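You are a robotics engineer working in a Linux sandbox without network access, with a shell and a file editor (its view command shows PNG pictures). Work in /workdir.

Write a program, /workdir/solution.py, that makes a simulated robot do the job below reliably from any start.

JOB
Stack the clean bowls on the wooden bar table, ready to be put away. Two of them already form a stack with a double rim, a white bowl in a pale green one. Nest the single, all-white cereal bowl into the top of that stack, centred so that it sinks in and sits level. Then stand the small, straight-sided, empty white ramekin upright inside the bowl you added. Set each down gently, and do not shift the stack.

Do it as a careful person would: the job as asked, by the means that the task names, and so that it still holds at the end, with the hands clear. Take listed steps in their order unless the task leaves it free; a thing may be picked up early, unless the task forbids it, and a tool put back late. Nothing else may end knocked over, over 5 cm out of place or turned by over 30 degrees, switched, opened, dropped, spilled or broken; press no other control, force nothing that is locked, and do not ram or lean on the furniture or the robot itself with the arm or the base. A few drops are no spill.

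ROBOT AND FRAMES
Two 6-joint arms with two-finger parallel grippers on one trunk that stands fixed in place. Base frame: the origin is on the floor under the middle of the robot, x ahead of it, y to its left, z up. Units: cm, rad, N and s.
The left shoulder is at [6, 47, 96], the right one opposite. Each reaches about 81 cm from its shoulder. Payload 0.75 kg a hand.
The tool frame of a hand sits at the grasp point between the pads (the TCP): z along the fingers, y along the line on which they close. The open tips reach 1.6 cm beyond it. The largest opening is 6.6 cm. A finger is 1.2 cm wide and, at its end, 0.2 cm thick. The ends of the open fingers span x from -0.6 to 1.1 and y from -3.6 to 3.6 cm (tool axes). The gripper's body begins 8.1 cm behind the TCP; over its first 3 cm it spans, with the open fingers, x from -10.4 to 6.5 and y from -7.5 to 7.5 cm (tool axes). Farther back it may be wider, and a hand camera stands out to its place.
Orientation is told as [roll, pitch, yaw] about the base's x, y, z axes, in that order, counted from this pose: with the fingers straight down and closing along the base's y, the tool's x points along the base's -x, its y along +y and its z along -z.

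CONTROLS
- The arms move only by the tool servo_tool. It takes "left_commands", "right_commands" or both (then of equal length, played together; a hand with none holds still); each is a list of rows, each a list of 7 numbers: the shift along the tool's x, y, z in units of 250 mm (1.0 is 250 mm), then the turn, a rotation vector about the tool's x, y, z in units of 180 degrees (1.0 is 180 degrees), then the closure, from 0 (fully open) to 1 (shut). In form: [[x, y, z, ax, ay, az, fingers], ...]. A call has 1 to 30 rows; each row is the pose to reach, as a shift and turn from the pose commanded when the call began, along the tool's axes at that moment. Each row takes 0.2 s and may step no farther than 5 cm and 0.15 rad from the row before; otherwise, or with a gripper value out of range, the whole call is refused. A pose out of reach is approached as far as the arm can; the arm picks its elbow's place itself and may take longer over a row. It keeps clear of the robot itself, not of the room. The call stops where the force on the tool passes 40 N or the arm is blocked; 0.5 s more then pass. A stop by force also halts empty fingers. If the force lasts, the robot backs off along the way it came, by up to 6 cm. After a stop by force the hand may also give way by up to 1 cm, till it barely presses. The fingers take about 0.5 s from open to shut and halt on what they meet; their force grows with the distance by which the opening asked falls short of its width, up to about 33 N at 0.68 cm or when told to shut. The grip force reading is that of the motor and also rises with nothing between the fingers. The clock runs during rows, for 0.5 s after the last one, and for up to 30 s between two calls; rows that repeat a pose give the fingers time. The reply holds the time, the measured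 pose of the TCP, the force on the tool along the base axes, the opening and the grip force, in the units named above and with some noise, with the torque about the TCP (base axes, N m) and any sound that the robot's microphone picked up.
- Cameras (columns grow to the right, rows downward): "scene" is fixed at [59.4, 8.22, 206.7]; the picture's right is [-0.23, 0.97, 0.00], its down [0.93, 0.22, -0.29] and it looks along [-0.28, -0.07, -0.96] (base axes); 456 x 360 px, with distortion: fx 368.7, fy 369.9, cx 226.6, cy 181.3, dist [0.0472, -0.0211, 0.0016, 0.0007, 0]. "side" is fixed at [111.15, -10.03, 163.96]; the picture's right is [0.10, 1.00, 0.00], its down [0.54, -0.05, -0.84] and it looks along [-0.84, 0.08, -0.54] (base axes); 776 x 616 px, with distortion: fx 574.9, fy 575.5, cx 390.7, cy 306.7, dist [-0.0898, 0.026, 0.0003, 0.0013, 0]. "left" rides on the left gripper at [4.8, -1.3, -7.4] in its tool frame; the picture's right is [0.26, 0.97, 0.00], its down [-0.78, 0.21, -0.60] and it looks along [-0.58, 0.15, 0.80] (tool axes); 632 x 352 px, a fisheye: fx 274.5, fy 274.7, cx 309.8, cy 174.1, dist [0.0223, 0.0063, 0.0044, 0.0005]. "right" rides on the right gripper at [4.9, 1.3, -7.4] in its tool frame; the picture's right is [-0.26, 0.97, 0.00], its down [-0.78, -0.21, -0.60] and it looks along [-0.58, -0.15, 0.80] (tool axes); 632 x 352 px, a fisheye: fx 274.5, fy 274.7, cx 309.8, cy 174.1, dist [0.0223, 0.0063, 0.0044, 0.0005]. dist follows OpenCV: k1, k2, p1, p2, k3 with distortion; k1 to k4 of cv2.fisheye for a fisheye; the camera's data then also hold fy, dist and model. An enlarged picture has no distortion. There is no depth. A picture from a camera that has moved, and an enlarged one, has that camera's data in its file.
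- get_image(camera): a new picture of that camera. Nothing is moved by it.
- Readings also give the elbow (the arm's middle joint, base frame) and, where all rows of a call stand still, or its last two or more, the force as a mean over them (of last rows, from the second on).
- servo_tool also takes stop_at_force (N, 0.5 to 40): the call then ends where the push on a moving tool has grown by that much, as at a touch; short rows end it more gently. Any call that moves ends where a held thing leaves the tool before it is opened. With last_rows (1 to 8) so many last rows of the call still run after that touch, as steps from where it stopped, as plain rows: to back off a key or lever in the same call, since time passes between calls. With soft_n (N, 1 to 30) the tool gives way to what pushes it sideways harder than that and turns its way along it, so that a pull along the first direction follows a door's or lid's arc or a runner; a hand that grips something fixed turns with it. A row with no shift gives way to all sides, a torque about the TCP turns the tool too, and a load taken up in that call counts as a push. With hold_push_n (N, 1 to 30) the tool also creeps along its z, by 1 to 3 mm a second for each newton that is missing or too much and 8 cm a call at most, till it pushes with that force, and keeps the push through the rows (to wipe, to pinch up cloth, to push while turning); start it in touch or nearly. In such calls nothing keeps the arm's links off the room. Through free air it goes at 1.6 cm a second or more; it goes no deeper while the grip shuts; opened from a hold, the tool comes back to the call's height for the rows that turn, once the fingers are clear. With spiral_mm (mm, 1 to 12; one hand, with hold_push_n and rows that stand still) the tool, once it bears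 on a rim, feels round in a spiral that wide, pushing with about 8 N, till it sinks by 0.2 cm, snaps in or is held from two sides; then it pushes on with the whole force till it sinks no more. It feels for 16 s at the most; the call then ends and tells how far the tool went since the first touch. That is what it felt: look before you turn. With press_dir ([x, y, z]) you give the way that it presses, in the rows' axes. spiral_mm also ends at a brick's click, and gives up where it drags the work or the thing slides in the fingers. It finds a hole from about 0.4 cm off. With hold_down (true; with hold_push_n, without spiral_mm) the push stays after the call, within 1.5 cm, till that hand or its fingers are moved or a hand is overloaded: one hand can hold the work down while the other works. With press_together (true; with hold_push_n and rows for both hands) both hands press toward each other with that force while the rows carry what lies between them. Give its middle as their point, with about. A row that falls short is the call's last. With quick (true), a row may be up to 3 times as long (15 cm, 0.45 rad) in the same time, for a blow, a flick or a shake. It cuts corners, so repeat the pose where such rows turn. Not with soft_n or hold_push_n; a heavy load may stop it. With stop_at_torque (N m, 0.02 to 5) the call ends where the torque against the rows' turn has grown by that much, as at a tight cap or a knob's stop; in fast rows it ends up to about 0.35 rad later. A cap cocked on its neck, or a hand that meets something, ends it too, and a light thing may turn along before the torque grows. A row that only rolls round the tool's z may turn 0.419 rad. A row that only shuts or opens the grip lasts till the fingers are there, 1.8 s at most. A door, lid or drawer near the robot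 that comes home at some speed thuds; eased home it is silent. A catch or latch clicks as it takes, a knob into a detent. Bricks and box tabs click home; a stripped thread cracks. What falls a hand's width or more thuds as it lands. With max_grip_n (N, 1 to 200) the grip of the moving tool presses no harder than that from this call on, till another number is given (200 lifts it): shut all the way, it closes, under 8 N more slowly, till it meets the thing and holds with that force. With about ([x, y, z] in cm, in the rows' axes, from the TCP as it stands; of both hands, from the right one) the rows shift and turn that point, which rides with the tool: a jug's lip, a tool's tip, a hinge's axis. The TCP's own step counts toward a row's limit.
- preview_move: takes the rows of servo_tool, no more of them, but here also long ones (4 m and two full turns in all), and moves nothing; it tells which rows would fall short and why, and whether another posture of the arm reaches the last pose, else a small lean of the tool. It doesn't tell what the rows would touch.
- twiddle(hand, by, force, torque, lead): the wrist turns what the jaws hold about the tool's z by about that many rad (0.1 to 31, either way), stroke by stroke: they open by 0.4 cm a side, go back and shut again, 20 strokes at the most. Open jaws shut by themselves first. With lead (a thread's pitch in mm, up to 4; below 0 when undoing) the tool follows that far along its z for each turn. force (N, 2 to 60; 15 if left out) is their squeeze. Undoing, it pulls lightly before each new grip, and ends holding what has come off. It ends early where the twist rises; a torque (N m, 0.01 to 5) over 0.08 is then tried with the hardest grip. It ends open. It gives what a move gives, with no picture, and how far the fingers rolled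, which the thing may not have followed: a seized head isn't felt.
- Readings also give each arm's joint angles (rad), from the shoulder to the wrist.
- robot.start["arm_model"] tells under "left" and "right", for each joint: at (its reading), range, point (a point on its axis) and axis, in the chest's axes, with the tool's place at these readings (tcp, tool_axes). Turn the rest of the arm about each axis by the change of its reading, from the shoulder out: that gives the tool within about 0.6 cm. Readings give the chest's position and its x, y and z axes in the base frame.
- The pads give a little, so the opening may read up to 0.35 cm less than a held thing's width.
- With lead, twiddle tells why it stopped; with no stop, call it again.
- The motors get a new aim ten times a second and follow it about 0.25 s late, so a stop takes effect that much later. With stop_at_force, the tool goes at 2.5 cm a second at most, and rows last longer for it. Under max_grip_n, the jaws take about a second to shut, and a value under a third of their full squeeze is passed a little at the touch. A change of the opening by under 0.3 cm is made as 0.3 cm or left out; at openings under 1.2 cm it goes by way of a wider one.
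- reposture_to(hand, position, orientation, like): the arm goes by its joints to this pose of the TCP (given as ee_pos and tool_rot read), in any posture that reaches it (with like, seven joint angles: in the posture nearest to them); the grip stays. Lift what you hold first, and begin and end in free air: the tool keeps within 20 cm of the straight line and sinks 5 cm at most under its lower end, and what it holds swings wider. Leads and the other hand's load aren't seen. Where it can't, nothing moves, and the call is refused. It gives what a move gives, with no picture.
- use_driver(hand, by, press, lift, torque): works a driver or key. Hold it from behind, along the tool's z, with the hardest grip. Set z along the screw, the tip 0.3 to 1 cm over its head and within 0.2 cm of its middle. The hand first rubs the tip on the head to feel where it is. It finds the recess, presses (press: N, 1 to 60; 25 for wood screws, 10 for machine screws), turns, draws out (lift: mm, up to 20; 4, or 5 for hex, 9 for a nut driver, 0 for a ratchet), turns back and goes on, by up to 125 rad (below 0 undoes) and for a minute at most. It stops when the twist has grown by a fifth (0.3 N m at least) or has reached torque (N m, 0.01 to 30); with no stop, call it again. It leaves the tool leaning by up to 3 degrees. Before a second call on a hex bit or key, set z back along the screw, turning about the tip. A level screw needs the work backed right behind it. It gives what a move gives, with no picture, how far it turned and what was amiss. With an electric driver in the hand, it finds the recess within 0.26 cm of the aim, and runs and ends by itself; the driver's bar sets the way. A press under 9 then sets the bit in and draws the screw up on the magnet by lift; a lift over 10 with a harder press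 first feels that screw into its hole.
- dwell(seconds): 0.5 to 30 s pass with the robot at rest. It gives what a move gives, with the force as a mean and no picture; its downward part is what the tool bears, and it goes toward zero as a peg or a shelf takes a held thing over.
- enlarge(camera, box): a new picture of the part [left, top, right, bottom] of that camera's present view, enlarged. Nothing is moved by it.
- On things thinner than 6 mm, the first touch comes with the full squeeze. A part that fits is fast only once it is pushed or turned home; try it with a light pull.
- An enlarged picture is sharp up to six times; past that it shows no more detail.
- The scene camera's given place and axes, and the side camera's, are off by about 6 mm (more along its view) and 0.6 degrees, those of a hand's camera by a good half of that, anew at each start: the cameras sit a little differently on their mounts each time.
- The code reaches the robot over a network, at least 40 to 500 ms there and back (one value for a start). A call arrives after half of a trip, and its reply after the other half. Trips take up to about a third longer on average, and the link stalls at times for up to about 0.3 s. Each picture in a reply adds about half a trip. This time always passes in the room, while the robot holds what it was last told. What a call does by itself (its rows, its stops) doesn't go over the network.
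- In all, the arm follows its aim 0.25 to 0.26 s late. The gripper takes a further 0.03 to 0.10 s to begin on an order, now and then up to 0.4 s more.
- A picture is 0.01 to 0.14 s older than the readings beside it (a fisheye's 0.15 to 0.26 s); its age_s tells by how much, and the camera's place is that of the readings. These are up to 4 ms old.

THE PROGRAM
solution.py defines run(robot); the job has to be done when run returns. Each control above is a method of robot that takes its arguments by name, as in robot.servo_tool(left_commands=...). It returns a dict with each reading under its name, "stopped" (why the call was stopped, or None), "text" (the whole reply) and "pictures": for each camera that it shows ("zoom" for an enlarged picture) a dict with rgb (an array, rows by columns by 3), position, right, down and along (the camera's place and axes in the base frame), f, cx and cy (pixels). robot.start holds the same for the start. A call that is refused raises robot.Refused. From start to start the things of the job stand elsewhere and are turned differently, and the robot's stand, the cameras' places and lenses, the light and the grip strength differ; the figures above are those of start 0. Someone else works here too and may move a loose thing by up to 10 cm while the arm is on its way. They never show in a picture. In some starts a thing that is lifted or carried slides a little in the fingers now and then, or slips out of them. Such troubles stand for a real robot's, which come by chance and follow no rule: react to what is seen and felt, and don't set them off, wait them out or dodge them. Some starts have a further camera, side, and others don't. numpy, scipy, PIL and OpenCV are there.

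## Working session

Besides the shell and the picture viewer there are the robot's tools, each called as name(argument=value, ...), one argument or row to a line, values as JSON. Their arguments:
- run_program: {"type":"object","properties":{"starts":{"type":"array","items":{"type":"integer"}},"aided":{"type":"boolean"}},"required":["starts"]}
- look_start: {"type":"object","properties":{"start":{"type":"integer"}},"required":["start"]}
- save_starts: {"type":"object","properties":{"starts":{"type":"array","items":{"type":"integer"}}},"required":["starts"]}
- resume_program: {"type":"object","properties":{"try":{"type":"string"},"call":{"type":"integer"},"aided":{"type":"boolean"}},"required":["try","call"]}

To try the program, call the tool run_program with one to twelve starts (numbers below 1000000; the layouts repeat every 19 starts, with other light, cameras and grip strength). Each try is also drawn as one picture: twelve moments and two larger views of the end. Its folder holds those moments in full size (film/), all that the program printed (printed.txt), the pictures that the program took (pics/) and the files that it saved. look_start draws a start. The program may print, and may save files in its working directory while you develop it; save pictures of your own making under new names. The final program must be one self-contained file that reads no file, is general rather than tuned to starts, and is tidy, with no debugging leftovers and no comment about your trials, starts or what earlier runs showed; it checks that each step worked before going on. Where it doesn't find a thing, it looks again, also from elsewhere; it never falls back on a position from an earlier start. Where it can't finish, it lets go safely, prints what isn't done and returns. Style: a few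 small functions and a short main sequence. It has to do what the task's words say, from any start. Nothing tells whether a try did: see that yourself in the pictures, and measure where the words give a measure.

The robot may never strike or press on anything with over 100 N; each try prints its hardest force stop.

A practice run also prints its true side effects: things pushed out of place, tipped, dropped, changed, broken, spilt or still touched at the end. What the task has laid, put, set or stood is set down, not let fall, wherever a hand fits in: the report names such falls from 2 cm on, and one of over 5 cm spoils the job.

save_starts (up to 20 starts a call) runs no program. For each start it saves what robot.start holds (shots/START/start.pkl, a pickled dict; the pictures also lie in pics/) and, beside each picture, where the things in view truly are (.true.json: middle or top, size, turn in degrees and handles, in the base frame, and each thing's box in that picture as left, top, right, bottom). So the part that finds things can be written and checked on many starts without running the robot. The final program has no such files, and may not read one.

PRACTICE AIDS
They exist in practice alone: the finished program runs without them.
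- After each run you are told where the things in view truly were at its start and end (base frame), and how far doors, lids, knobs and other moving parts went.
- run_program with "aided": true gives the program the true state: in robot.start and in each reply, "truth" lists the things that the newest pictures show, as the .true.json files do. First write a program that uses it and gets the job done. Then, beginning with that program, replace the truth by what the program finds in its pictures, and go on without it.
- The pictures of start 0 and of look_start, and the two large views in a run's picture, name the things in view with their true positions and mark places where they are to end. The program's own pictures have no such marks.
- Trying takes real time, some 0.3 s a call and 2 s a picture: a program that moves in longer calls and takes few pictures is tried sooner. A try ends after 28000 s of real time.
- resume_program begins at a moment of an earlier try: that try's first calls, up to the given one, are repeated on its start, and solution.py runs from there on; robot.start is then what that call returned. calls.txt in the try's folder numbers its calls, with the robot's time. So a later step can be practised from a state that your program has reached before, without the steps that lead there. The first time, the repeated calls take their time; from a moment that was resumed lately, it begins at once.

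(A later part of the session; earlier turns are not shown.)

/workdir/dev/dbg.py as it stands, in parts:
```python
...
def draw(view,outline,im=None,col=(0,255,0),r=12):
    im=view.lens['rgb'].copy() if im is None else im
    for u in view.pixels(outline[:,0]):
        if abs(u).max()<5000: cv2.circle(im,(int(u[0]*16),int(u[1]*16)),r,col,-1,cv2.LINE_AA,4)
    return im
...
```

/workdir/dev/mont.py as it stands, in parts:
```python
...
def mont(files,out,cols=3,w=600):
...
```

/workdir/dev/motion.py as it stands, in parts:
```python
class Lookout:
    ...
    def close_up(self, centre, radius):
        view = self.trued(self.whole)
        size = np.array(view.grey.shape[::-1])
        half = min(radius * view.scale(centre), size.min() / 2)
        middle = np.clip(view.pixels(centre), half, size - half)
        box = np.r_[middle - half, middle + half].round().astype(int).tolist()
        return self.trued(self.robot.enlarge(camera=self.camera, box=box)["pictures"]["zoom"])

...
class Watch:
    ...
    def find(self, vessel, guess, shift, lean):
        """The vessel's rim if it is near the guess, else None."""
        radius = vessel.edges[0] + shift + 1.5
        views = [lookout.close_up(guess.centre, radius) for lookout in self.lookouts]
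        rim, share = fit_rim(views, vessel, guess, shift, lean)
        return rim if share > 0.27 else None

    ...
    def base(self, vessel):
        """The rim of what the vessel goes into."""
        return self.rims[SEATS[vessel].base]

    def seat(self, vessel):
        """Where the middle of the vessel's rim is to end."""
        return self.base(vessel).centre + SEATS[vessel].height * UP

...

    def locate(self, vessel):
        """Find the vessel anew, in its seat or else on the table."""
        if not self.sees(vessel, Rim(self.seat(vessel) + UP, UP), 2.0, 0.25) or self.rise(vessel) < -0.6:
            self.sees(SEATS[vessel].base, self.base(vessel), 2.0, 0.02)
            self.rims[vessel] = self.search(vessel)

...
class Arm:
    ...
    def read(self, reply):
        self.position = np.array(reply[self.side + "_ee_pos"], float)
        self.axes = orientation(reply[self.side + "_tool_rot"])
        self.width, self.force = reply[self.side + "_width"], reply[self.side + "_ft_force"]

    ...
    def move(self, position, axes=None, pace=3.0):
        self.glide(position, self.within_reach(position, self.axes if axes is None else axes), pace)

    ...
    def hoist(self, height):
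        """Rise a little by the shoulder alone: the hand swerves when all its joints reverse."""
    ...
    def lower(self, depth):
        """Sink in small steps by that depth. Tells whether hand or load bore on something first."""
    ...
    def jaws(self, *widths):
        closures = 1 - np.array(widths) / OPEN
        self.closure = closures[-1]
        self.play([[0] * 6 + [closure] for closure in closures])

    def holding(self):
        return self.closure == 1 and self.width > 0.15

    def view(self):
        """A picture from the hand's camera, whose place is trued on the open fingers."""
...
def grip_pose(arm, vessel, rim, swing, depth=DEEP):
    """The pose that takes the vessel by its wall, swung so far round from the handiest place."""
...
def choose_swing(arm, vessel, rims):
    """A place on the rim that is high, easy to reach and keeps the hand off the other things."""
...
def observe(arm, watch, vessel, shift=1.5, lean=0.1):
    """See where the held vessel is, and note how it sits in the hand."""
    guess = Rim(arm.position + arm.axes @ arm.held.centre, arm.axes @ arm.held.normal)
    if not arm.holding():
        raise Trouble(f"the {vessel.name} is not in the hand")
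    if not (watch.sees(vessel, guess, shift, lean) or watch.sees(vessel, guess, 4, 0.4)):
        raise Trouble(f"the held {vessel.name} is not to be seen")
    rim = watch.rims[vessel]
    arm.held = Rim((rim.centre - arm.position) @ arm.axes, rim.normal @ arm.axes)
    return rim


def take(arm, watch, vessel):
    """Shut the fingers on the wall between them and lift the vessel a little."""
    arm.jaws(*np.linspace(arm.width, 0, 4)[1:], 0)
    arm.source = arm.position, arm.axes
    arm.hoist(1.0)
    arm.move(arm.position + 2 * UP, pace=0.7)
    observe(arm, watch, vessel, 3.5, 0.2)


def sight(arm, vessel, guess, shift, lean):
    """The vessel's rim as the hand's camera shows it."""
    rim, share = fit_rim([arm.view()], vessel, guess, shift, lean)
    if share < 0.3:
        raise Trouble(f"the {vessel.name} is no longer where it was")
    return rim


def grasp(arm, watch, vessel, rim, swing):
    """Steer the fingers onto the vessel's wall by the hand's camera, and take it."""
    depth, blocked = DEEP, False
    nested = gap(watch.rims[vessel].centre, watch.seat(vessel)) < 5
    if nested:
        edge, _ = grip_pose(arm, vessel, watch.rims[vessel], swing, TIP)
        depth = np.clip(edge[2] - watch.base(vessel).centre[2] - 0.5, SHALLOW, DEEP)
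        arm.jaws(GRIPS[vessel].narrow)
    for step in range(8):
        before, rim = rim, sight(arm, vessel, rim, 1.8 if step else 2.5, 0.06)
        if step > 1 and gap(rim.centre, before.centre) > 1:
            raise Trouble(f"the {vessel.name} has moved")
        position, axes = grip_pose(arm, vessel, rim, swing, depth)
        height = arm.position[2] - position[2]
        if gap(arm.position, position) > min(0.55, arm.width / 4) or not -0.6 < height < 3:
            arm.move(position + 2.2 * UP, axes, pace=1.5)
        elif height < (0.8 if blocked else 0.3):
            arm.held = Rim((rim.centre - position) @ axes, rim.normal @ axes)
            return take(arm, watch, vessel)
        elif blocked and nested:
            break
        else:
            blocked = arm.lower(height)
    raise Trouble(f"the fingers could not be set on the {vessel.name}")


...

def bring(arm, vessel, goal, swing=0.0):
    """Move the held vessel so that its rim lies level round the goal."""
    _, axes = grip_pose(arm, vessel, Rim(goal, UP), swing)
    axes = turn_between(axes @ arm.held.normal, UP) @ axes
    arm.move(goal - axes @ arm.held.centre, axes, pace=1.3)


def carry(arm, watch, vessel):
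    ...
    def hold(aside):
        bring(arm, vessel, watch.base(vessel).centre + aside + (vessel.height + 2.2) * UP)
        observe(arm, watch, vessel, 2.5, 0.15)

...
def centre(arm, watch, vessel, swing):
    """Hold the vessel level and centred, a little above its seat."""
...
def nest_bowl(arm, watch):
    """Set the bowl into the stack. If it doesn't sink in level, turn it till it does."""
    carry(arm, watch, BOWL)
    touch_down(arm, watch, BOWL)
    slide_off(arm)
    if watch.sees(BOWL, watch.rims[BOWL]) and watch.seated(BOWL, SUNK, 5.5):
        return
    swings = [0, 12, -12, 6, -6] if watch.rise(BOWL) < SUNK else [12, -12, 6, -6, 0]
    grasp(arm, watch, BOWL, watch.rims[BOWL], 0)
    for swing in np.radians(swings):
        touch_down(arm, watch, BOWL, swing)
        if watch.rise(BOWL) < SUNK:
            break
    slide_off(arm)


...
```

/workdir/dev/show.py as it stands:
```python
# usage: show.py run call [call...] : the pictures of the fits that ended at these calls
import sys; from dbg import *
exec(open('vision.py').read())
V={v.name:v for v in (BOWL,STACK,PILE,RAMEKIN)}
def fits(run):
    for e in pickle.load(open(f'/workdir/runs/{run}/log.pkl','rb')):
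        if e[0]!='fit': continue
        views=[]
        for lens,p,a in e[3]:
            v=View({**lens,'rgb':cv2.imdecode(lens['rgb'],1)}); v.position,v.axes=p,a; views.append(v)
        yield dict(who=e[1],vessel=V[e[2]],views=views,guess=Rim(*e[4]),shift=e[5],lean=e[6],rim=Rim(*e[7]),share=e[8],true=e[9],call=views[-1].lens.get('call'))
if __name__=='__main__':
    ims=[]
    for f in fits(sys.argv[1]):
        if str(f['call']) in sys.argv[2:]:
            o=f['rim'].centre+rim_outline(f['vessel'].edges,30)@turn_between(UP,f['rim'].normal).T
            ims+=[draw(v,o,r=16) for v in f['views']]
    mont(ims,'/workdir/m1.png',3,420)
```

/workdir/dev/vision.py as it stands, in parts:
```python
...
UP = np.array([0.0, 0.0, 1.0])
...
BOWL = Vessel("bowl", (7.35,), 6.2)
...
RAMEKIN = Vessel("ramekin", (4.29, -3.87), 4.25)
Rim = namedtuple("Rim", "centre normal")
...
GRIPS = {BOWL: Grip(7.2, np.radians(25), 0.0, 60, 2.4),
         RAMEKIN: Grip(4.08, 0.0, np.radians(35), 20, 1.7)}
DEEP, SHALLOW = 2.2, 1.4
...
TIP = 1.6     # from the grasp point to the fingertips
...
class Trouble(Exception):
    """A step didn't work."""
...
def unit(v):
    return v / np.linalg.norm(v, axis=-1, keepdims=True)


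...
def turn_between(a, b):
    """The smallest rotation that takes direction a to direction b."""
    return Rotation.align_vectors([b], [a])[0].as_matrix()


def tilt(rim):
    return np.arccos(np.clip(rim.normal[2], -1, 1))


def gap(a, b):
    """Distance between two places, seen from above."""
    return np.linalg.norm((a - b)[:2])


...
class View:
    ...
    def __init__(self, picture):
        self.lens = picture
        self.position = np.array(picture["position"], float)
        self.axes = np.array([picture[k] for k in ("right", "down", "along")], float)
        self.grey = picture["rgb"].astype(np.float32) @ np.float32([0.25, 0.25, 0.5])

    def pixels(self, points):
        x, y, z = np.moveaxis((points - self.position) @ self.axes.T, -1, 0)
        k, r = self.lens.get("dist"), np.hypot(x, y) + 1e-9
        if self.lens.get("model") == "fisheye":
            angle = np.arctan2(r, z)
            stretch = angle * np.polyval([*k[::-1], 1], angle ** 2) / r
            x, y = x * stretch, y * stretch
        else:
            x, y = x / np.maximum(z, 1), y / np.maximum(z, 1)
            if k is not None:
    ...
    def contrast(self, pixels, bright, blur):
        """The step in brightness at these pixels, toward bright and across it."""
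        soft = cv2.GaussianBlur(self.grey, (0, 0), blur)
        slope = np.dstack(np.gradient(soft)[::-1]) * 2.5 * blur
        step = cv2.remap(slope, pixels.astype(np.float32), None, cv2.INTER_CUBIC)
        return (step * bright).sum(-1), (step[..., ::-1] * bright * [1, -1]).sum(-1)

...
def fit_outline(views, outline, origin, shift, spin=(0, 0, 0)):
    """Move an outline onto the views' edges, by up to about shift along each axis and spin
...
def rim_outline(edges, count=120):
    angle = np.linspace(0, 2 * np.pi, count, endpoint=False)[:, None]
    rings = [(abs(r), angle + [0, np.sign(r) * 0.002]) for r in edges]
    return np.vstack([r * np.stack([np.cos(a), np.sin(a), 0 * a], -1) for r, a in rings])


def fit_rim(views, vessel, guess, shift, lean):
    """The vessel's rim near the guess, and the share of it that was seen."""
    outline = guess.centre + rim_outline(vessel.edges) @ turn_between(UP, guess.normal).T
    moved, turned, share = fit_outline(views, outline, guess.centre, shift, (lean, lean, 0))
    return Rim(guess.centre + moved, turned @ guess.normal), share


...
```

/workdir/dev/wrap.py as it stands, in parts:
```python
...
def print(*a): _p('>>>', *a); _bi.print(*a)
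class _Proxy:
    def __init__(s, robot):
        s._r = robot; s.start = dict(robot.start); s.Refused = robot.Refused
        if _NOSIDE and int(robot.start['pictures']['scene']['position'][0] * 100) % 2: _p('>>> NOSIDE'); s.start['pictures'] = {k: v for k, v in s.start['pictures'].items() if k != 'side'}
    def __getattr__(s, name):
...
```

```bash
cd /workdir/dev; python3 - <<'E'
import pickle,numpy as np
R=pickle.load(open('ev.pkl','rb'))
for r in R:
    e=np.array(r[3:])
    if e[:,0].max()>0.7: print(r[0],r[1],r[2],' | '.join(f'{a:.1f} t{b:.0f} s{c:.2f}' for a,b,c in e))
E
```

```text
021_start31 139 carry 0.8 t1 s0.71 | 0.8 t1 s0.71 | 0.9 t1 s0.68 | 0.9 t1 s0.68
022_start36 167 carry 2.0 t2 s0.58 | 0.7 t1 s0.71 | 0.4 t1 s0.65 | 0.7 t1 s0.67
022_start49 151 take 1.2 t1 s0.76 | 1.1 t1 s0.77 | 0.2 t0 s0.68 | 1.1 t1 s0.72
022_start49 154 carry 0.1 t0 s0.68 | 0.9 t1 s0.71 | 0.2 t1 s0.61 | 0.9 t1 s0.69
022_start49 165 centre 0.9 t1 s0.60 | 0.3 t1 s0.61 | 0.6 t1 s0.58 | 0.4 t1 s0.57
022_start49 174 centre 0.7 t1 s0.62 | 0.3 t1 s0.62 | 0.2 t1 s0.58 | 0.3 t1 s0.58
022_start49 198 stand_ramekin 1.2 t1 s0.57 | 0.3 t1 s0.62 | 1.9 t2 s0.55 | 0.4 t1 s0.58
023_start49 268 take 0.2 t0 s0.70 | 1.2 t0 s0.75 | 0.2 t0 s0.67 | 0.6 t0 s0.73
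023_start49 274 skirt 0.3 t0 s0.60 | 0.7 t0 s0.60 | 0.2 t0 s0.57 | 0.9 t0 s0.57
023_start49 277 skirt 3.1 t1 s0.60 | 1.5 t0 s0.63 | 0.9 t0 s0.56 | 0.9 t0 s0.56
023_start49 280 carry 3.3 t2 s0.55 | 1.6 t2 s0.61 | 0.1 t1 s0.56 | 0.4 t1 s0.57
023_start49 320 centre 1.0 t0 s0.50 | 0.3 t1 s0.50 | 0.2 t1 s0.47 | 0.4 t1 s0.47
023_start49 323 centre 1.1 t0 s0.50 | 0.2 t1 s0.53 | 0.2 t1 s0.50 | 0.4 t1 s0.49
023_start49 329 centre 1.2 t0 s0.57 | 0.6 t2 s0.59 | 0.2 t1 s0.55 | 0.4 t1 s0.55
023_start49 332 centre 1.4 t0 s0.55 | 0.6 t1 s0.57 | 0.2 t1 s0.56 | 0.5 t1 s0.56
023_start49 348 touch_down 0.8 t1 s0.58 | 0.6 t1 s0.59 | 0.9 t2 s0.56 | 0.4 t1 s0.56
023_start49 351 stand_ramekin 1.5 t7 s0.23 | 0.7 t1 s0.60 | 0.3 t1 s0.53 | 0.3 t1 s0.53
023_start49 360 take 5.0 t8 s0.20 | 1.2 t1 s0.17 | 2.4 t8 s0.18 | 2.4 t8 s0.18
023_start49 519 take 5.3 t3 s0.18 | 5.3 t3 s0.18 | 4.4 t6 s0.20 | 4.4 t6 s0.20
```

```bash
cd /workdir/dev; grep "fit\[\(pick\|grasp\)\]\|swing" ../runs/023_start49/trace.txt | tail -24 | cut -c1-175; python3 - <<'E'
import sys; from dbg import *
exec(open('show.py').read().split("if __name__")[0])
ims=[]
for f in fits('023_start49'):
    if f['who'] in('pick','grasp') and 394<f['call']<400 or f['call']==461:
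        o=f['rim'].centre+rim_outline(f['vessel'].edges,30)@turn_between(UP,f['rim'].normal).T
        ims+=[draw(v,o,r=30) for v in f['views']]; print(f['call'])
mont(ims,'/workdir/m1.png',2,620)
E
```

```text
  swing 0 pitch 0
  fit[pick] ramekin le#243 c[ 28.72  13.2  104.18] n[-0.06 -0.02] dg0.8 share 0.85 [0.85] | true [28.0, 13.3, 102.1] t0 y80.0 err [ 0.85 -0.06 -0.03] 
  fit[grasp] ramekin le#245 c[ 28.26  13.   104.34] n[-0.06 -0.  ] dg0.5 share 0.57 [0.57] | true [28.0, 13.3, 102.1] t0 y80.0 err [ 0.39 -0.3   0.12] 
  fit[grasp] ramekin le#247 c[ 28.04  12.92 104.37] n[-0.06 -0.02] dg0.2 share 0.70 [0.7] | true [28.0, 13.3, 102.1] t0 y80.0 err [ 0.16 -0.33  0.15] 
  fit[grasp] ramekin le#258 c[ 27.86  12.91 104.36] n[-0.06 -0.02] dg0.2 share 0.68 [0.68] | true [28.0, 13.3, 102.1] t0 y80.0 err [-0.01 -0.35  0.15] 
  swing 20 pitch 0
  fit[pick] ramekin le#395 c[ 43.52  14.14 113.86] n[0.14 0.44] dg7.0 share 0.33 [0.32] | true [45.8, 11.1, 105.6] t17 y100.0 err [-2.58  2.11  6.37] 
  fit[grasp] ramekin le#398 c[ 46.    12.54 111.37] n[0.21 0.4 ] dg3.9 share 0.28 [0.3] | true [45.8, 11.1, 105.6] t17 y100.0 err [-0.25  0.59  3.89] 
  swing 20 pitch 0
  fit[pick] ramekin le#416 c[ 43.55  14.27 114.19] n[0.18 0.4 ] dg7.3 share 0.35 [0.37] | true [45.8, 11.1, 105.6] t17 y100.0 err [-2.63  2.32  6.69] 
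  fit[grasp] ramekin le#419 c[ 46.14  12.56 111.49] n[0.3 0.4] dg4.1 share 0.42 [0.4] | true [45.8, 11.1, 105.6] t17 y100.0 err [-0.3   0.61  4.06] 
  fit[grasp] ramekin le#421 c[ 46.59  13.62 112.84] n[0.29 0.4 ] dg1.8 share 0.24 [0.23] | true [45.8, 11.1, 105.6] t17 y100.0 err [0.19 1.67 5.4 ] 
  swing 20 pitch 0
  fit[pick] ramekin le#440 c[ 43.56  14.09 113.72] n[0.12 0.45] dg6.8 share 0.31 [0.31] | true [45.8, 11.1, 105.6] t17 y100.0 err [-2.49  2.05  6.24] 
  fit[grasp] ramekin le#443 c[ 45.71  15.44 114.02] n[0.01 0.41] dg2.6 share 0.28 [0.3] | true [45.8, 11.1, 105.6] t17 y100.0 err [-0.12  3.48  6.48] 
  swing 20 pitch 0
  fit[pick] ramekin le#461 c[ 43.57  14.03 113.7 ] n[0.1  0.41] dg6.8 share 0.29 [0.29] | true [45.8, 11.1, 105.6] t17 y100.0 err [-2.45  2.05  6.18] 
  swing 20 pitch 0
  fit[pick] ramekin le#479 c[ 46.61  11.83 107.95] n[0.03 0.25] dg1.1 share 0.60 [0.6] | true [45.8, 11.1, 105.6] t17 y100.0 err [0.75 0.19 0.3 ] 
  fit[grasp] ramekin le#482 c[ 46.09  11.56 107.86] n[0.01 0.25] dg0.6 share 0.45 [0.44] | true [45.8, 11.1, 105.6] t17 y100.0 err [ 0.26 -0.07  0.21] 
  fit[grasp] ramekin le#484 c[ 45.95  11.44 107.91] n[0.01 0.24] dg0.2 share 0.58 [0.58] | true [45.8, 11.1, 105.6] t17 y100.0 err [ 0.13 -0.16  0.26] 
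  fit[grasp] ramekin le#496 c[ 45.78  11.33 107.91] n[0.01 0.23] dg0.2 share 0.62 [0.62] | true [45.8, 11.1, 105.6] t17 y100.0 err [-0.05 -0.26  0.24] 
  fit[grasp] ramekin le#498 c[ 45.89  11.37 107.91] n[0.02 0.24] dg0.1 share 0.57 [0.57] | true [45.8, 11.1, 105.6] t17 y100.0 err [ 0.06 -0.23  0.26] 
  fit[grasp] ramekin le#508 c[ 45.8   11.35 107.91] n[0.02 0.24] dg0.1 share 0.57 [0.57] | true [45.8, 11.1, 105.6] t17 y100.0 err [-0.04 -0.26  0.25] 
395
398
461
```

View /workdir/m1.png

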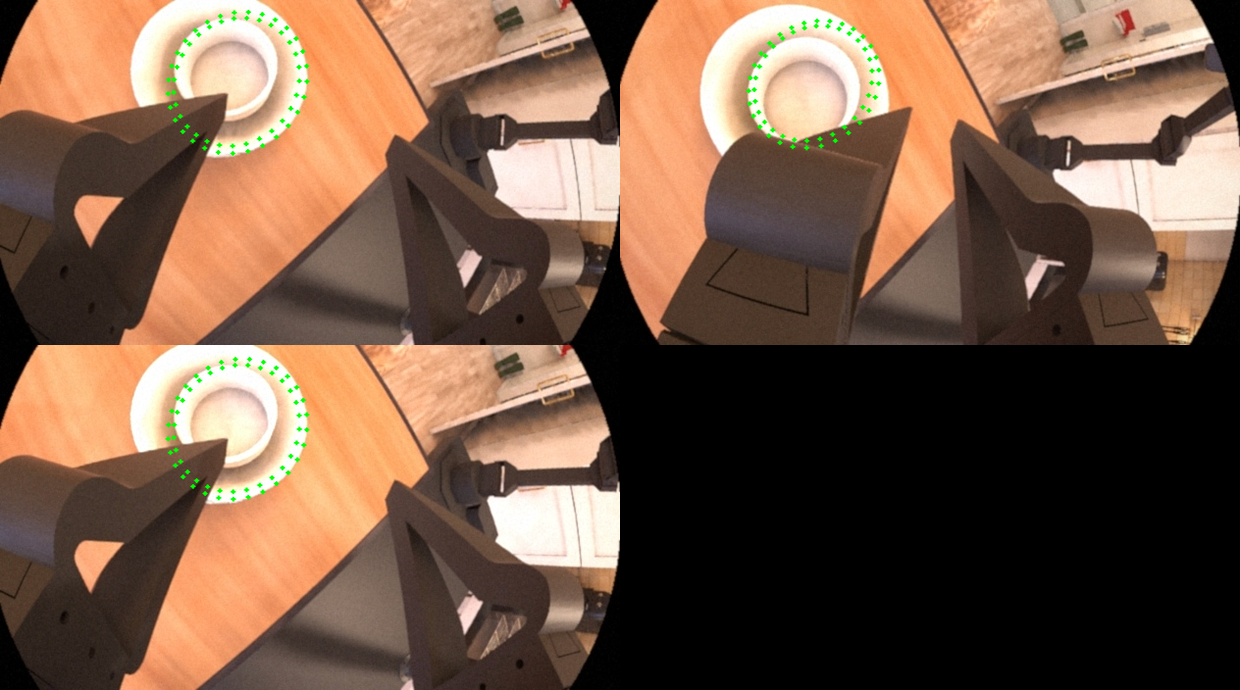

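```bash
cd /workdir/dev; for s in 49 40; do grep -v "outline\[\|hoist n3\|lower n3" ../runs/023_start$s/trace.txt | awk '/fit\[nest_bowl\]/{f=1} f{print; n++} n>9{exit}' | cut -c1-190; echo; done
```

```text
  fit[nest_bowl] bowl sc,ri#77 c[ 45.39  11.79 108.98] n[ 0.06 -0.1 ] dg0.5 share 0.89 [0.32 0.89] | true [45.6, 12.4, 105.9] t7 y116.0 err [-0.39 -0.31  0.  ] sage [45.8, 12.0, 104.1] y88.0
#78 t103.8 grasp n1 d[0. 0. 0.] r0 p[40.25, 15.75, 110.03] F[8.3, -10.9, 4.3] w2.39 g0.0 q6 1.632 
  fit[grasp] bowl le#79 c[ 45.47  11.48 109.28] n[ 0.01 -0.13] dg0.4 share 0.42 [0.45] | true [45.6, 12.4, 105.9] t7 y116.0 err [-0.15 -0.52  0.3 ] 
#80 t106.5 grasp n4 d[-0.79 -0.49 -1.46] r8 p[40.05, 16.76, 112.71] F[-12.1, 10.3, -11.0] w2.39 g0.0 q6 1.583 
  fit[grasp] bowl le#81 c[ 45.71  11.64 109.24] n[ 0.01 -0.12] dg0.3 share 0.44 [0.44] | true [45.6, 12.4, 105.9] t7 y116.0 err [ 0.08 -0.37  0.26] 
#82 t109.0 grasp n3 d[-0.16 -0.18  1.3 ] r2 p[40.68, 16.47, 111.53] F[-10.9, 10.1, -9.8] w2.39 g0.1 q6 1.585 
  fit[grasp] bowl le#83 c[ 45.64  11.59 109.15] n[ 0.01 -0.13] dg0.1 share 0.42 [0.42] | true [45.6, 12.4, 105.9] t7 y116.0 err [ 0.   -0.42  0.18] 
  fit[grasp] bowl le#94 c[ 45.51  11.53 109.16] n[ 0.01 -0.13] dg0.1 share 0.38 [0.38] | true [45.6, 12.4, 105.9] t7 y116.0 err [-0.12 -0.48  0.18] 
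#95 t127.5 take n4 d[0. 0. 0.] r0 p[40.79, 16.23, 109.09] F[2.7, -3.7, 3.7] w0.36 g20.8 q6 1.585 
#102 t137.8 take n5 d[-0.17 -0.68 -1.87] r0 p[40.5, 16.68, 112.09] F[-2.0, 0.7, -10.9] w0.36 g20.5 q6 1.587 

  fit[nest_bowl] bowl sc,si,ri#101 c[ 51.04  15.95 108.99] n[-0.03  0.02] dg0.0 share 0.93 [0.93 0.73 0.86] | true [51.1, 16.9, 105.9] t2 y-74.0 err [ 0.01 -1.01 -0.01] sage [51.0, 17.0, 104
#102 t106.8 grasp n1 d[0. 0. 0.] r0 p[44.93, 22.31, 110.09] F[-6.8, 4.3, -5.8] w2.43 g0.0 q6 1.485 
  fit[grasp] bowl le#103 c[ 50.84  17.37 108.7 ] n[0.02 0.03] dg1.5 share 0.42 [0.42] | true [51.1, 16.9, 105.9] t2 y-74.0 err [-0.31  0.36 -0.29] 
#104 t108.9 grasp n3 d[ 0.61 -0.74 -0.65] r2 p[44.87, 21.74, 111.41] F[-2.5, 3.1, -8.4] w2.43 g0.0 q6 1.553 
  fit[grasp] bowl le#105 c[ 50.77  17.42 108.64] n[0.02 0.03] dg0.1 share 0.47 [0.47] | true [51.1, 16.9, 105.9] t2 y-74.0 err [-0.39  0.43 -0.36] 
  fit[grasp] bowl le#119 c[ 50.95  17.47 108.63] n[0.02 0.03] dg0.2 share 0.42 [0.42] | true [51.1, 16.9, 105.9] t2 y-74.0 err [-0.2   0.47 -0.37] 
#120 t128.6 take n4 d[0. 0. 0.] r0 p[44.95, 21.82, 108.77] F[6.7, -3.1, -0.5] w0.34 g33.0 q6 1.553 
#126 t136.7 take n5 d[ 0.06 -0.93 -1.77] r0 p[44.46, 22.27, 111.63] F[0.7, 1.4, -12.0] w0.34 g33.2 q6 1.55 
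  fit[take] bowl sc,si,ri#129 c[ 49.66  15.73 112.14] n[-0.14 -0.03] dg2.5 share 0.95 [0.95 0.84 0.75] | true [50.1, 16.9, 109.1] t8 y-84.0 err [-0.01 -1.07 -0.03] 
#130 t139.9 centre n5 d[ 0.58 -1.01 -0.65] r13 p[44.09, 21.69, 114.23] F[-13.1, 9.4, -15.6] w0.34 g33.0 q6 1.765 
```

```bash
cd /workdir/dev; python3 - <<'E'
def sub(s,a,b,n=1):
    assert s.count(a)==n,(a,s.count(a))
    return s.replace(a,b)
v=open('vision.py').read()
v=sub(v,'''np.float32([0.25, 0.25, 0.5])

''','''np.float32([0.25, 0.25, 0.5])
        self.room = np.full(self.grey.shape, np.inf)

    def without_arms(self):
        """This view, from now on blind to the edges on and along the robot's dark parts."""
        light = self.lens["rgb"].max(2)
        lit = light > 0.42 * np.percentile(light, 99)
        self.room = cv2.distanceTransform(lit.astype(np.uint8), cv2.DIST_L2, 3)
        return self

''')
v=sub(v,'''        slope = np.dstack(np.gradient(soft)[::-1]) * 2.5 * blur
''','''        slope = np.dstack(np.gradient(soft)[::-1]) * 2.5 * blur
        slope[self.room < 1.5 * blur + 1.5] = 0
''')
v=sub(v,'''    moved, turned, share = fit_outline(views, outline, guess.centre, shift, (lean, lean, 0))
''','''    fits = [fit_outline(views, outline, guess.centre, reach, (lean, lean, 0))
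            for reach in {min(shift, 2), shift}]
    moved, turned, share = max(fits, key=lambda fit: fit[2])
''')
open('vision.py','w').write(v)
m=open('motion.py').read()
m=sub(m,'''        views = [lookout.close_up(guess.centre, radius) for lookout in self.lookouts]''','''        views = [lookout.close_up(guess.centre, radius).without_arms() for lookout in self.lookouts]''')
m=sub(m,'''fit_rim([arm.view()], vessel, guess, shift, lean)''','''fit_rim([arm.view().without_arms()], vessel, guess, shift, lean)''')
m=sub(m,'''    def holding(self):
''','''    def note(self, rim):
        """Keep in mind how this rim sits in the hand."""
        self.held = Rim((rim.centre - self.position) @ self.axes, rim.normal @ self.axes)

    def holding(self):
''')
m=sub(m,'''    rim = watch.rims[vessel]
    arm.held = Rim((rim.centre - arm.position) @ arm.axes, rim.normal @ arm.axes)
    return rim
''','''    arm.note(watch.rims[vessel])
    return watch.rims[vessel]
''')
m=sub(m,'''    arm.source = arm.position, arm.axes
    arm.hoist(1.0)''','''    arm.source = arm.position, arm.axes
    arm.note(watch.rims[vessel])
    arm.hoist(1.0)''')
a=m.index('def grasp('); b=m.index('def bring(')
m=m[:a]+'''def grasp(arm, watch, vessel, rim, swing, depth):
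    """Steer the fingers onto the vessel's wall by the hand's camera, and take it."""
    blocked = False
    for step in range(8):
        before, rim = rim, sight(arm, vessel, rim, 2, 0.06)
        if step > 1 and gap(rim.centre, before.centre) > 1:
            raise Trouble(f"the {vessel.name} has moved")
        position, axes = grip_pose(arm, vessel, rim, swing, depth)
        height = arm.position[2] - position[2]
        if gap(arm.position, position) > min(0.55, arm.width / 4) or not -0.6 < height < 3:
            arm.move(position + 2.2 * UP, axes, pace=1.5)
        elif height < (0.8 if blocked else 0.3):
            return take(arm, watch, vessel)
        elif blocked and watch.nested(vessel):
            break
        else:
            blocked = arm.lower(height)
    raise Trouble(f"the fingers could not be set on the {vessel.name}")


def pick(arm, watch, vessel):
    """Go to the vessel, see it with the hand's camera from there, and grasp it."""
    swing, depth = choose_swing(arm, vessel, watch.rims), DEEP
    edge, axes = grip_pose(arm, vessel, watch.rims[vessel], swing, TIP)
    arm.move(edge - 10 * axes[:, 2] * [1, 1, 0] + 11.5 * UP, axes)
    rim = sight(arm, vessel, watch.rims[vessel], 5, 0.15)
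    position, axes = grip_pose(arm, vessel, rim, swing)
    arm.move(position + 5 * unit(UP - axes[:, 2]), axes, pace=1.5)
    if watch.nested(vessel):
        depth = np.clip(edge[2] - watch.base(vessel).centre[2] - 0.5, SHALLOW, DEEP)
        arm.jaws(GRIPS[vessel].narrow)
    grasp(arm, watch, vessel, rim, swing, depth)


'''+m[b:]
m=sub(m,'''    def locate(self, vessel):''','''    def nested(self, vessel):
        return gap(self.rims[vessel].centre, self.seat(vessel)) < 5

    def locate(self, vessel):''')
m=sub(m,'grasp(arm, watch, BOWL, watch.rims[BOWL], 0)','grasp(arm, watch, BOWL, watch.rims[BOWL], 0, SHALLOW)')
m=sub(m,', 2.5, 0.15)',', 2, 0.15)',2)
open('motion.py','w').write(m)
E
cat > ev2.py <<'E'
# refit logged fits with the present vision code; list those that differ from the truth or have a low share
import sys,glob,re; from dbg import *
exec(open('show.py').read().split("if __name__")[0])
from multiprocessing import Pool
def job(run):
    F=list(fits(run)); out=[]
    def mid(f,rim): return rim.centre-rim.normal*(2.12 if f['vessel'].name=='ramekin' else 3.1)
    bias=np.median([mid(f,f['rim'])-f['true']['centre'] for f in F if len(f['views'])>1 and f['true'] and f['share']>.5 and f['who']!='locate' and f['vessel'].name=='bowl'],0)
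    for f in F:
        if f['who'] not in sys.argv[1].split(',') or not f['true']: continue
        views=[v.without_arms() for v in f['views'] if v.lens['cam']!='side']
        rim,share=fit_rim(views,f['vessel'],f['guess'],f['shift'],f['lean'])
        b=bias*(views[0].lens['cam']!='left')
        out.append((run,f['call'],f['who'],f['vessel'].name,f['shift'],np.linalg.norm(mid(f,f['rim'])-f['true']['centre']-b),f['share'],np.linalg.norm(mid(f,rim)-f['true']['centre']-b),share))
    return out
if __name__=='__main__':
    runs=[d.split('/')[-1] for g in sys.argv[2:] for d in sorted(glob.glob(f'/workdir/runs/{g}*'))]
    with Pool(2) as p: R=sum(p.map(job,runs,1),[])
    print(len(R),'share pct',np.percentile([r[8] for r in R],[5,10,25,50]).round(2),'old',np.percentile([r[6] for r in R],[5,10,25,50]).round(2))
    for r in R:
        if r[8]<0.36 or r[7]>r[5]+0.5 or r[7]>2.2 or r[5]>2.2: print(*r[:5],'old err %.1f s%.2f new err %.1f s%.2f'%r[5:])
E
time OMP_NUM_THREADS=1 python3 ev2.py pick,grasp 023 022_start40 021_start28
```

```text
139 share pct [0.34 0.35 0.4  0.52] old [0.35 0.38 0.42 0.54]
023_start38 16 pick bowl 5 old err 2.5 s0.72 new err 2.6 s0.64
023_start38 116 pick ramekin 5 old err 2.3 s0.87 new err 2.3 s0.81
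023_start40 103 grasp bowl 2.5 old err 0.6 s0.42 new err 0.6 s0.34
023_start40 119 grasp bowl 1.8 old err 0.6 s0.42 new err 0.6 s0.34
023_start49 94 grasp bowl 1.8 old err 0.5 s0.38 new err 0.5 s0.36
023_start49 395 pick ramekin 5 old err 7.2 s0.33 new err 0.8 s0.53
023_start49 398 grasp ramekin 2.5 old err 3.9 s0.28 new err 7.4 s0.27
023_start49 416 pick ramekin 5 old err 7.5 s0.35 new err 0.9 s0.63
023_start49 419 grasp ramekin 2.5 old err 4.1 s0.42 new err 7.9 s0.21
023_start49 421 grasp ramekin 1.8 old err 5.7 s0.24 new err 5.6 s0.21
023_start49 440 pick ramekin 5 old err 7.0 s0.31 new err 0.8 s0.50
023_start49 443 grasp ramekin 2.5 old err 7.4 s0.28 new err 7.3 s0.30
023_start49 461 pick ramekin 5 old err 7.0 s0.29 new err 0.9 s0.47
022_start40 120 pick bowl 1.8 old err 1.1 s0.42 new err 0.8 s0.36
022_start40 126 pick bowl 1.8 old err 0.6 s0.40 new err 0.6 s0.36
022_start40 135 pick bowl 1.8 old err 0.7 s0.39 new err 0.7 s0.35
022_start40 137 pick bowl 1.8 old err 1.1 s0.40 new err 0.9 s0.36
022_start40 145 pick bowl 1.8 old err 0.7 s0.39 new err 0.7 s0.35
022_start40 176 pick bowl 1.8 old err 1.0 s0.39 new err 0.8 s0.34
022_start40 193 pick bowl 1.8 old err 0.9 s0.39 new err 0.7 s0.34
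022_start40 231 pick bowl 1.8 old err 0.9 s0.41 new err 0.8 s0.35
022_start40 237 pick bowl 1.8 old err 0.6 s0.40 new err 0.6 s0.36
022_start40 258 pick bowl 1.8 old err 0.6 s0.37 new err 0.5 s0.34
022_start40 292 pick bowl 1.8 old err 0.8 s0.37 new err 0.8 s0.34
022_start40 314 pick bowl 1.8 old err 0.7 s0.38 new err 0.8 s0.32
022_start40 352 pick bowl 1.8 old err 0.9 s0.42 new err 0.8 s0.35
022_start40 359 pick bowl 1.8 old err 0.6 s0.38 new err 0.6 s0.36
022_start40 370 pick bowl 1.8 old err 0.6 s0.40 new err 0.7 s0.33
021_start28 18 pick bowl 1.8 old err 2.5 s0.17 new err 2.3 s0.10
real	0m41.047s
user	1m9.441s
sys	0m3.949s
```

```bash
cd /workdir/dev; cat > t1.py <<'E'
import sys; from dbg import *
exec(open('show.py').read().split("if __name__")[0])
rng=np.random.default_rng(0); F={f['call']:f for f in fits('023_start49')}
for c in (395,416,461):
    f=F[c]; v=[x.without_arms() for x in f['views']]; good,_=fit_rim(v,RAMEKIN,f['guess'],2,0.15)
    for sh in (3,5):
        o=[]
        for k in range(7):
            g=Rim(good.centre+2.5*unit(rng.normal(size=3)*[1,1,.6]),f['guess'].normal); r,s=fit_rim(v,RAMEKIN,g,sh,0.15); o.append(f'{np.linalg.norm(r.centre-good.centre):.1f}/{s:.2f}')
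        print(c,sh,*o)
for c,prev in ((360,351),(519,477)):
    f=F[c]; v=[x.without_arms() for x in f['views']]; p=F[prev]['rim']
    r,s=fit_rim(v,RAMEKIN,Rim(p.centre+[-.4,.2,2.8],p.normal),3.5,0.2); print(c,r.centre-2.12*r.normal,np.degrees(tilt(r)),s,f['true']['centre'],f['true']['tilt'])
E
OMP_NUM_THREADS=1 python3 t1.py
```

```text
395 3 0.0/0.53 0.0/0.54 0.0/0.54 0.0/0.53 0.0/0.53 0.0/0.53 0.0/0.53
395 5 0.0/0.53 0.0/0.53 0.0/0.54 0.0/0.54 0.0/0.53 0.0/0.53 0.0/0.53
416 3 0.0/0.63 0.0/0.62 0.0/0.62 0.0/0.62 0.0/0.63 0.0/0.63 0.0/0.63
416 5 0.0/0.62 0.0/0.63 0.0/0.62 0.0/0.63 0.0/0.63 0.0/0.63 0.0/0.63
461 3 0.0/0.47 0.0/0.47 0.0/0.47 0.0/0.47 0.0/0.47 0.0/0.47 0.0/0.47
461 5 0.0/0.47 0.0/0.47 0.0/0.47 0.0/0.47 0.0/0.47 0.0/0.47 0.0/0.47
360 [ 44.89  10.93 108.98] 16.60332867547707 0.5791666666666667 [45.3, 11.3, 108.8] 17
519 [ 44.02  10.58 109.12] 17.307956769097512 0.5166666666666667 [44.9, 11.6, 108.2] 17
```

```bash
cd /workdir/dev; ls ../shots/*/pics/000_side.png | wc -l; ls ../shots | wc -l; sed -i 's/    if share < 0.3:/    if share < 0.25:/' motion.py; grep -n "share < 0.25" motion.py; sed -i "s/int(robot.start\['pictures'\]\['scene'\]\['position'\]\[0\] \* 100) % 2/True/" wrap.py; grep -c "_NOSIDE and True" wrap.py; cat vision.py motion.py wrap.py > ../solution.py; python3 -c "import sys; sys.path.insert(0,'..'); import solution"
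```

```text
39
39
267:    if share < 0.25:
1
```

run_program(
  starts=[49,54,55,56,58,59,60],
  aided=true,
)

```text
start 49: the program ran to its end; ended at 822 s after 570 calls; force stops 0; side effects: none; picture: runs/024_start49/film.png
truly, at the start (base frame, cm): cereal bowl middle [40.0, -8.0, 103.1], turned 90.0 degrees; pantry bowl top [46.0, 12.0, 100.5], turned 90.0 degrees; ramekin middle [28.0, 13.3, 102.1], turned 80.0 degrees; sage bowl middle [46.0, 12.0, 104.0], turned 90.0 degrees; cereal bowl middle [46.0, 12.0, 103.1], turned 90.0 degrees
truly, at the end (base frame, cm): cereal bowl middle [48.1, 15.9, 105.1], turned 124.0 degrees; pantry bowl top [48.1, 15.9, 100.5], turned 88.0 degrees; ramekin middle [48.5, 15.9, 105.5], turned 97.0 degrees; sage bowl middle [48.1, 15.9, 104.1], turned 88.0 degrees; cereal bowl middle [48.1, 15.9, 103.1], turned 88.0 degrees
Looking again: the ramekin does not go down into its seat.
Looking again: a move was stopped: stopped in row 4 (left hand): the held thing left the tool; the commanded pose is now the measured one.
Looking again: the fingers could not be set on the ramekin.
Looking again: the fingers could not be set on the ramekin.
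Looking again: the fingers could not be set on the ramekin.
Looking again: the fingers could not be set on the ramekin.
Not put in place: the ramekin; the ramekin could not be seated.

start 54: the program ran to its end; ended at 224 s after 192 calls; force stops 0; side effects: none; picture: runs/024_start54/film.png
truly, at the start (base frame, cm): cereal bowl middle [40.0, -13.0, 103.1], turned 90.0 degrees; pantry bowl top [46.0, 7.0, 100.5], turned 90.0 degrees; ramekin middle [32.2, 2.1, 102.1], turned -94.0 degrees; sage bowl middle [46.0, 7.0, 104.0], turned 90.0 degrees
truly, at the end (base frame, cm): cereal bowl middle [45.5, 7.2, 105.1], turned 88.0 degrees; pantry bowl top [45.5, 7.2, 100.5], turned 88.0 degrees; ramekin middle [45.5, 7.2, 105.5], turned -77.0 degrees
The bowl is nested in the stack, and the ramekin stands in it.

start 55: the program ran to its end; ended at 228 s after 192 calls; force stops 0; side effects: none; picture: runs/024_start55/film.png
truly, at the start (base frame, cm): cereal bowl middle [37.3, -8.6, 103.1], turned -84.0 degrees; pantry bowl top [51.0, 12.0, 100.5], turned 90.0 degrees; ramekin middle [34.3, 6.1, 102.1], turned -165.0 degrees; sage bowl middle [51.0, 12.0, 104.0], turned 90.0 degrees; cereal bowl middle [51.0, 12.0, 103.1], turned 90.0 degrees
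truly, at the end (base frame, cm): cereal bowl middle [51.2, 11.9, 105.1], turned -94.0 degrees; pantry bowl top [51.2, 11.9, 100.5], turned 86.0 degrees; ramekin middle [51.3, 11.9, 105.5], turned -150.0 degrees; sage bowl middle [51.2, 11.9, 104.1], turned 86.0 degrees; cereal bowl middle [51.2, 11.9, 103.1], turned 86.0 degrees
The bowl is nested in the stack, and the ramekin stands in it.

start 56: the program ran to its end; ended at 833 s after 609 calls; force stops 0; side effects: none; picture: runs/024_start56/film.png
truly, at the start (base frame, cm): cereal bowl middle [45.0, -8.0, 103.1], turned 90.0 degrees; pantry bowl top [51.0, 12.0, 100.5], turned 90.0 degrees; ramekin middle [33.5, 6.9, 102.1], turned -78.0 degrees; sage bowl middle [51.0, 12.0, 104.0], turned 90.0 degrees; cereal bowl middle [51.0, 12.0, 103.1], turned 90.0 degrees
truly, at the end (base frame, cm): cereal bowl middle [50.5, 12.0, 105.1], turned 123.0 degrees; pantry bowl top [50.5, 12.0, 100.5], turned 87.0 degrees; ramekin middle [50.6, 11.8, 105.5], turned -85.0 degrees; sage bowl middle [50.5, 12.0, 104.1], turned 87.0 degrees; cereal bowl middle [50.5, 12.0, 103.1], turned 87.0 degrees
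Looking again: the ramekin could not be centred.
The bowl is nested in the stack, and the ramekin stands in it.

start 58: the program ran to its end; ended at 233 s after 198 calls; force stops 0; side effects: none; picture: runs/024_start58/film.png
truly, at the start (base frame, cm): cereal bowl middle [50.0, -3.0, 103.1], turned 90.0 degrees; pantry bowl top [56.0, 17.0, 100.5], turned 90.0 degrees; ramekin middle [40.5, 11.0, 102.1], turned -17.0 degrees; sage bowl middle [56.0, 17.0, 104.0], turned 90.0 degrees; cereal bowl middle [56.0, 17.0, 103.1], turned 90.0 degrees
truly, at the end (base frame, cm): cereal bowl middle [55.5, 17.1, 105.1], turned 88.0 degrees; pantry bowl top [55.5, 17.1, 100.5], turned 88.0 degrees; ramekin middle [55.5, 17.1, 105.5], turned 7.0 degrees; sage bowl middle [55.5, 17.1, 104.1], turned 88.0 degrees; cereal bowl middle [55.5, 17.1, 103.1], turned 88.0 degrees
The bowl is nested in the stack, and the ramekin stands in it.

start 59: the program ran to its end; ended at 288 s after 228 calls; force stops 0; side effects: none; picture: runs/024_start59/film.png
truly, at the start (base frame, cm): cereal bowl middle [35.8, -6.3, 103.1], turned -95.0 degrees; pantry bowl top [51.0, 17.0, 100.5], turned 90.0 degrees; ramekin middle [33.9, 11.5, 102.1], turned 63.0 degrees; sage bowl middle [51.0, 17.0, 104.0], turned 90.0 degrees; cereal bowl middle [51.0, 17.0, 103.1], turned 90.0 degrees
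truly, at the end (base frame, cm): cereal bowl middle [50.5, 17.1, 105.1], turned -93.0 degrees; ramekin middle [50.5, 17.2, 105.5], turned 82.0 degrees; sage bowl middle [50.5, 17.1, 104.1], turned 87.0 degrees; cereal bowl middle [50.5, 17.1, 103.1], turned 87.0 degrees
Looking again: the bowl is no longer where it was.
The bowl is nested in the stack, and the ramekin stands in it.

start 60: the program ran to its end; ended at 293 s after 228 calls; force stops 0; side effects: none; picture: runs/024_start60/film.png
truly, at the start (base frame, cm): cereal bowl middle [45.0, -8.0, 103.1], turned 90.0 degrees; pantry bowl top [51.0, 12.0, 100.5], turned 90.0 degrees; ramekin middle [35.5, 11.8, 102.1], turned -55.0 degrees; sage bowl middle [51.0, 12.0, 104.0], turned 90.0 degrees; cereal bowl middle [51.0, 12.0, 103.1], turned 90.0 degrees
truly, at the end (base frame, cm): cereal bowl middle [50.8, 12.1, 105.2], turned 90.0 degrees; pantry bowl top [50.9, 12.1, 100.5], turned 90.0 degrees; ramekin middle [50.8, 12.2, 105.6], turned -34.0 degrees; sage bowl middle [50.9, 12.1, 104.1], turned 90.0 degrees; cereal bowl middle [50.9, 12.1, 103.1], turned 90.0 degrees
Looking again: a move was stopped: stopped in row 5 (left hand): the held thing left the tool; the commanded pose is now the measured one.
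The bowl is nested in the stack, and the ramekin stands in it.
```

```bash
cd /workdir/dev; cp vision.py vision_024.py; cp motion.py motion_024.py; python3 summ.py 024_start49 >/dev/null; python3 summ.py 024 | awk '/^==/{p=($2~/49|56/); print; next} p' | grep -v NOSIDE | cut -c1-100
```

```text
== 024_start49 t822.0 grip 21.8
 tou b#68 z9.2 t2 s.77 | z6.1 t1 y116 [46.0,12.0]y90
 nes b#76 z8.2 t1 s.83 | z5.1 t0 y125 [45.8,12.0]y89
 loc b#88 z8.2 t1 s.97 | z5.1 t0 y125 [45.8,12.0]y89
 tou r#157 z7.5 t2 s.57 | z5.6 t1 y104 [45.8,12.0]y89
 sta r#160 z7.3 t5 s.55 | z5.5 t5 y103 [45.8,12.1]y90
 tou r#209 z10.6 t7 s.43 | z5.8 t9 y93 [46.9,13.8,104.3]y85
 tou r#238 z10.0 t3 s.47 | z5.5 t5 y95 [47.4,14.1]y92
 tou r#257 z10.0 t3 s.46 | z5.5 t3 y92 [47.1,14.0]y91
   #255 t337.6 lower >>> Looking again: the ramekin does not go down into its seat.
 loc r#297 z7.8 t13 s.81 | z5.5 t14 y99 [46.6,13.5]y93
 tak r#327 z10.6 t17 s.62 | z8.3 t17 y101 
 tou r#384 z8.2 t10 s.64 | z5.9 t9 y95 [46.7,13.7]y90
 sta r#387 z7.8 t15 s.64 | z5.5 t14 y93 [46.7,13.7]y90
 tou r#425 z10.2 t14 s.42 | z5.7 t18 y94 [48.2,15.9]y89
   #432 t587.1 centre >>> Looking again: a move was stopped: stopped in row 4 (left hand): the held 
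 loc r#448 z7.8 t15 s.91 | z5.5 t15 y97 [48.2,15.9]y89
   #461 t637.2 lower >>> Looking again: the fingers could not be set on the ramekin.
 loc r#479 z7.8 t15 s.89 | z5.5 t15 y97 [48.1,15.9]y89
   #491 t687.7 lower >>> Looking again: the fingers could not be set on the ramekin.
 loc r#508 z7.8 t15 s.90 | z5.5 t15 y97 [48.1,15.9]y89
   #521 t737.4 lower >>> Looking again: the fingers could not be set on the ramekin.
 loc r#539 z7.8 t15 s.90 | z5.5 t15 y97 [48.1,15.9]y88
   #551 t788.1 lower >>> Looking again: the fingers could not be set on the ramekin.
 loc r#569 z7.8 t15 s.90 | z5.5 t15 y97 [48.1,15.9]y88
   #567 t815.1 withdraw >>> Not put in place: the ramekin; the ramekin could not be seated.
== 024_start54 t224.1 grip 33.6
== 024_start55 t227.8 grip 28.9
== 024_start56 t832.9 grip 28.9
 tak b#55 z11.6 t18 s.60 | z8.7 t19 y87 
 tou b#80 z9.2 t1 s.74 | z6.2 t1 y110 [51.1,11.9]y90
 nes b#89 z9.0 t2 s.76 | z5.9 t3 y109 [50.9,12.0]y89
 tak b#114 z12.6 t10 s.80 | z9.6 t10 y124 
 tou b#133 z8.8 t2 s.75 | z5.8 t2 y134 [51.2,11.9]y91
 tou b#169 z8.8 t2 s.77 | z5.8 t2 y110 [51.4,11.7,104.2]y81
 tou b#190 z8.8 t1 s.75 | z5.7 t1 y128 [51.2,11.9]y84
 tou b#218 z8.8 t1 s.76 | z5.7 t2 y116 [51.2,11.9]y84
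 tou b#251 z8.5 t1 s.77 | z5.4 t1 y121 [51.2,11.9]y83
 loc b#269 z8.3 t1 s.90 | z5.3 t3 y119 [51.0,12.0]y83
 tou r#354 z5.2 t6 s.39 | z6.2 t5 y-61 [50.0,10.6,104.9]y84
 sta r#357 z5.3 t7 s.47 | z6.3 t7 y-61 [50.2,10.9,104.8]y84
 tak r#367 z8.0 t19 s.46 | z9.4 t20 y-60 
   #392 t516.0 centre >>> Looking again: the ramekin could not be centred.
 loc r#421 z7.7 t8 s.85 | z5.5 t8 y-72 [49.8,11.4]y85
 tak r#464 z11.1 t17 s.57 | z8.7 t18 y-80 
 tou r#490 z8.0 t11 s.57 | z5.8 t10 y-84 [50.1,11.3,104.2]y86
 sta r#493 z7.8 t15 s.57 | z5.6 t14 y-86 [50.0,11.3]y86
 tak r#503 z10.2 t22 s.31 | z8.4 t25 y-83 
 tou r#546 z7.9 t13 s.53 | z5.6 t12 y-86 [50.3,11.7]y84
 sta r#549 z7.8 t15 s.54 | z5.5 t14 y-88 [50.2,11.7]y84
 tak r#561 z9.2 t21 s.27 | z7.7 t25 y-84 
 tak r#563 z9.8 t25 s.57 | z7.9 t25 y-84 
 tou r#589 z8.3 t4 s.53 | z6.0 t2 y-84 [50.5,12.0]y87
 sta r#592 z7.8 t11 s.51 | z5.5 t9 y-84 [50.5,12.0]y87
 loc r#608 z7.7 t8 s.78 | z5.5 t9 y-85 [50.5,12.0]y87
== 024_start58 t233.2 grip 33.8
== 024_start59 t287.6 grip 33.6
== 024_start60 t292.7 grip 33.7
```

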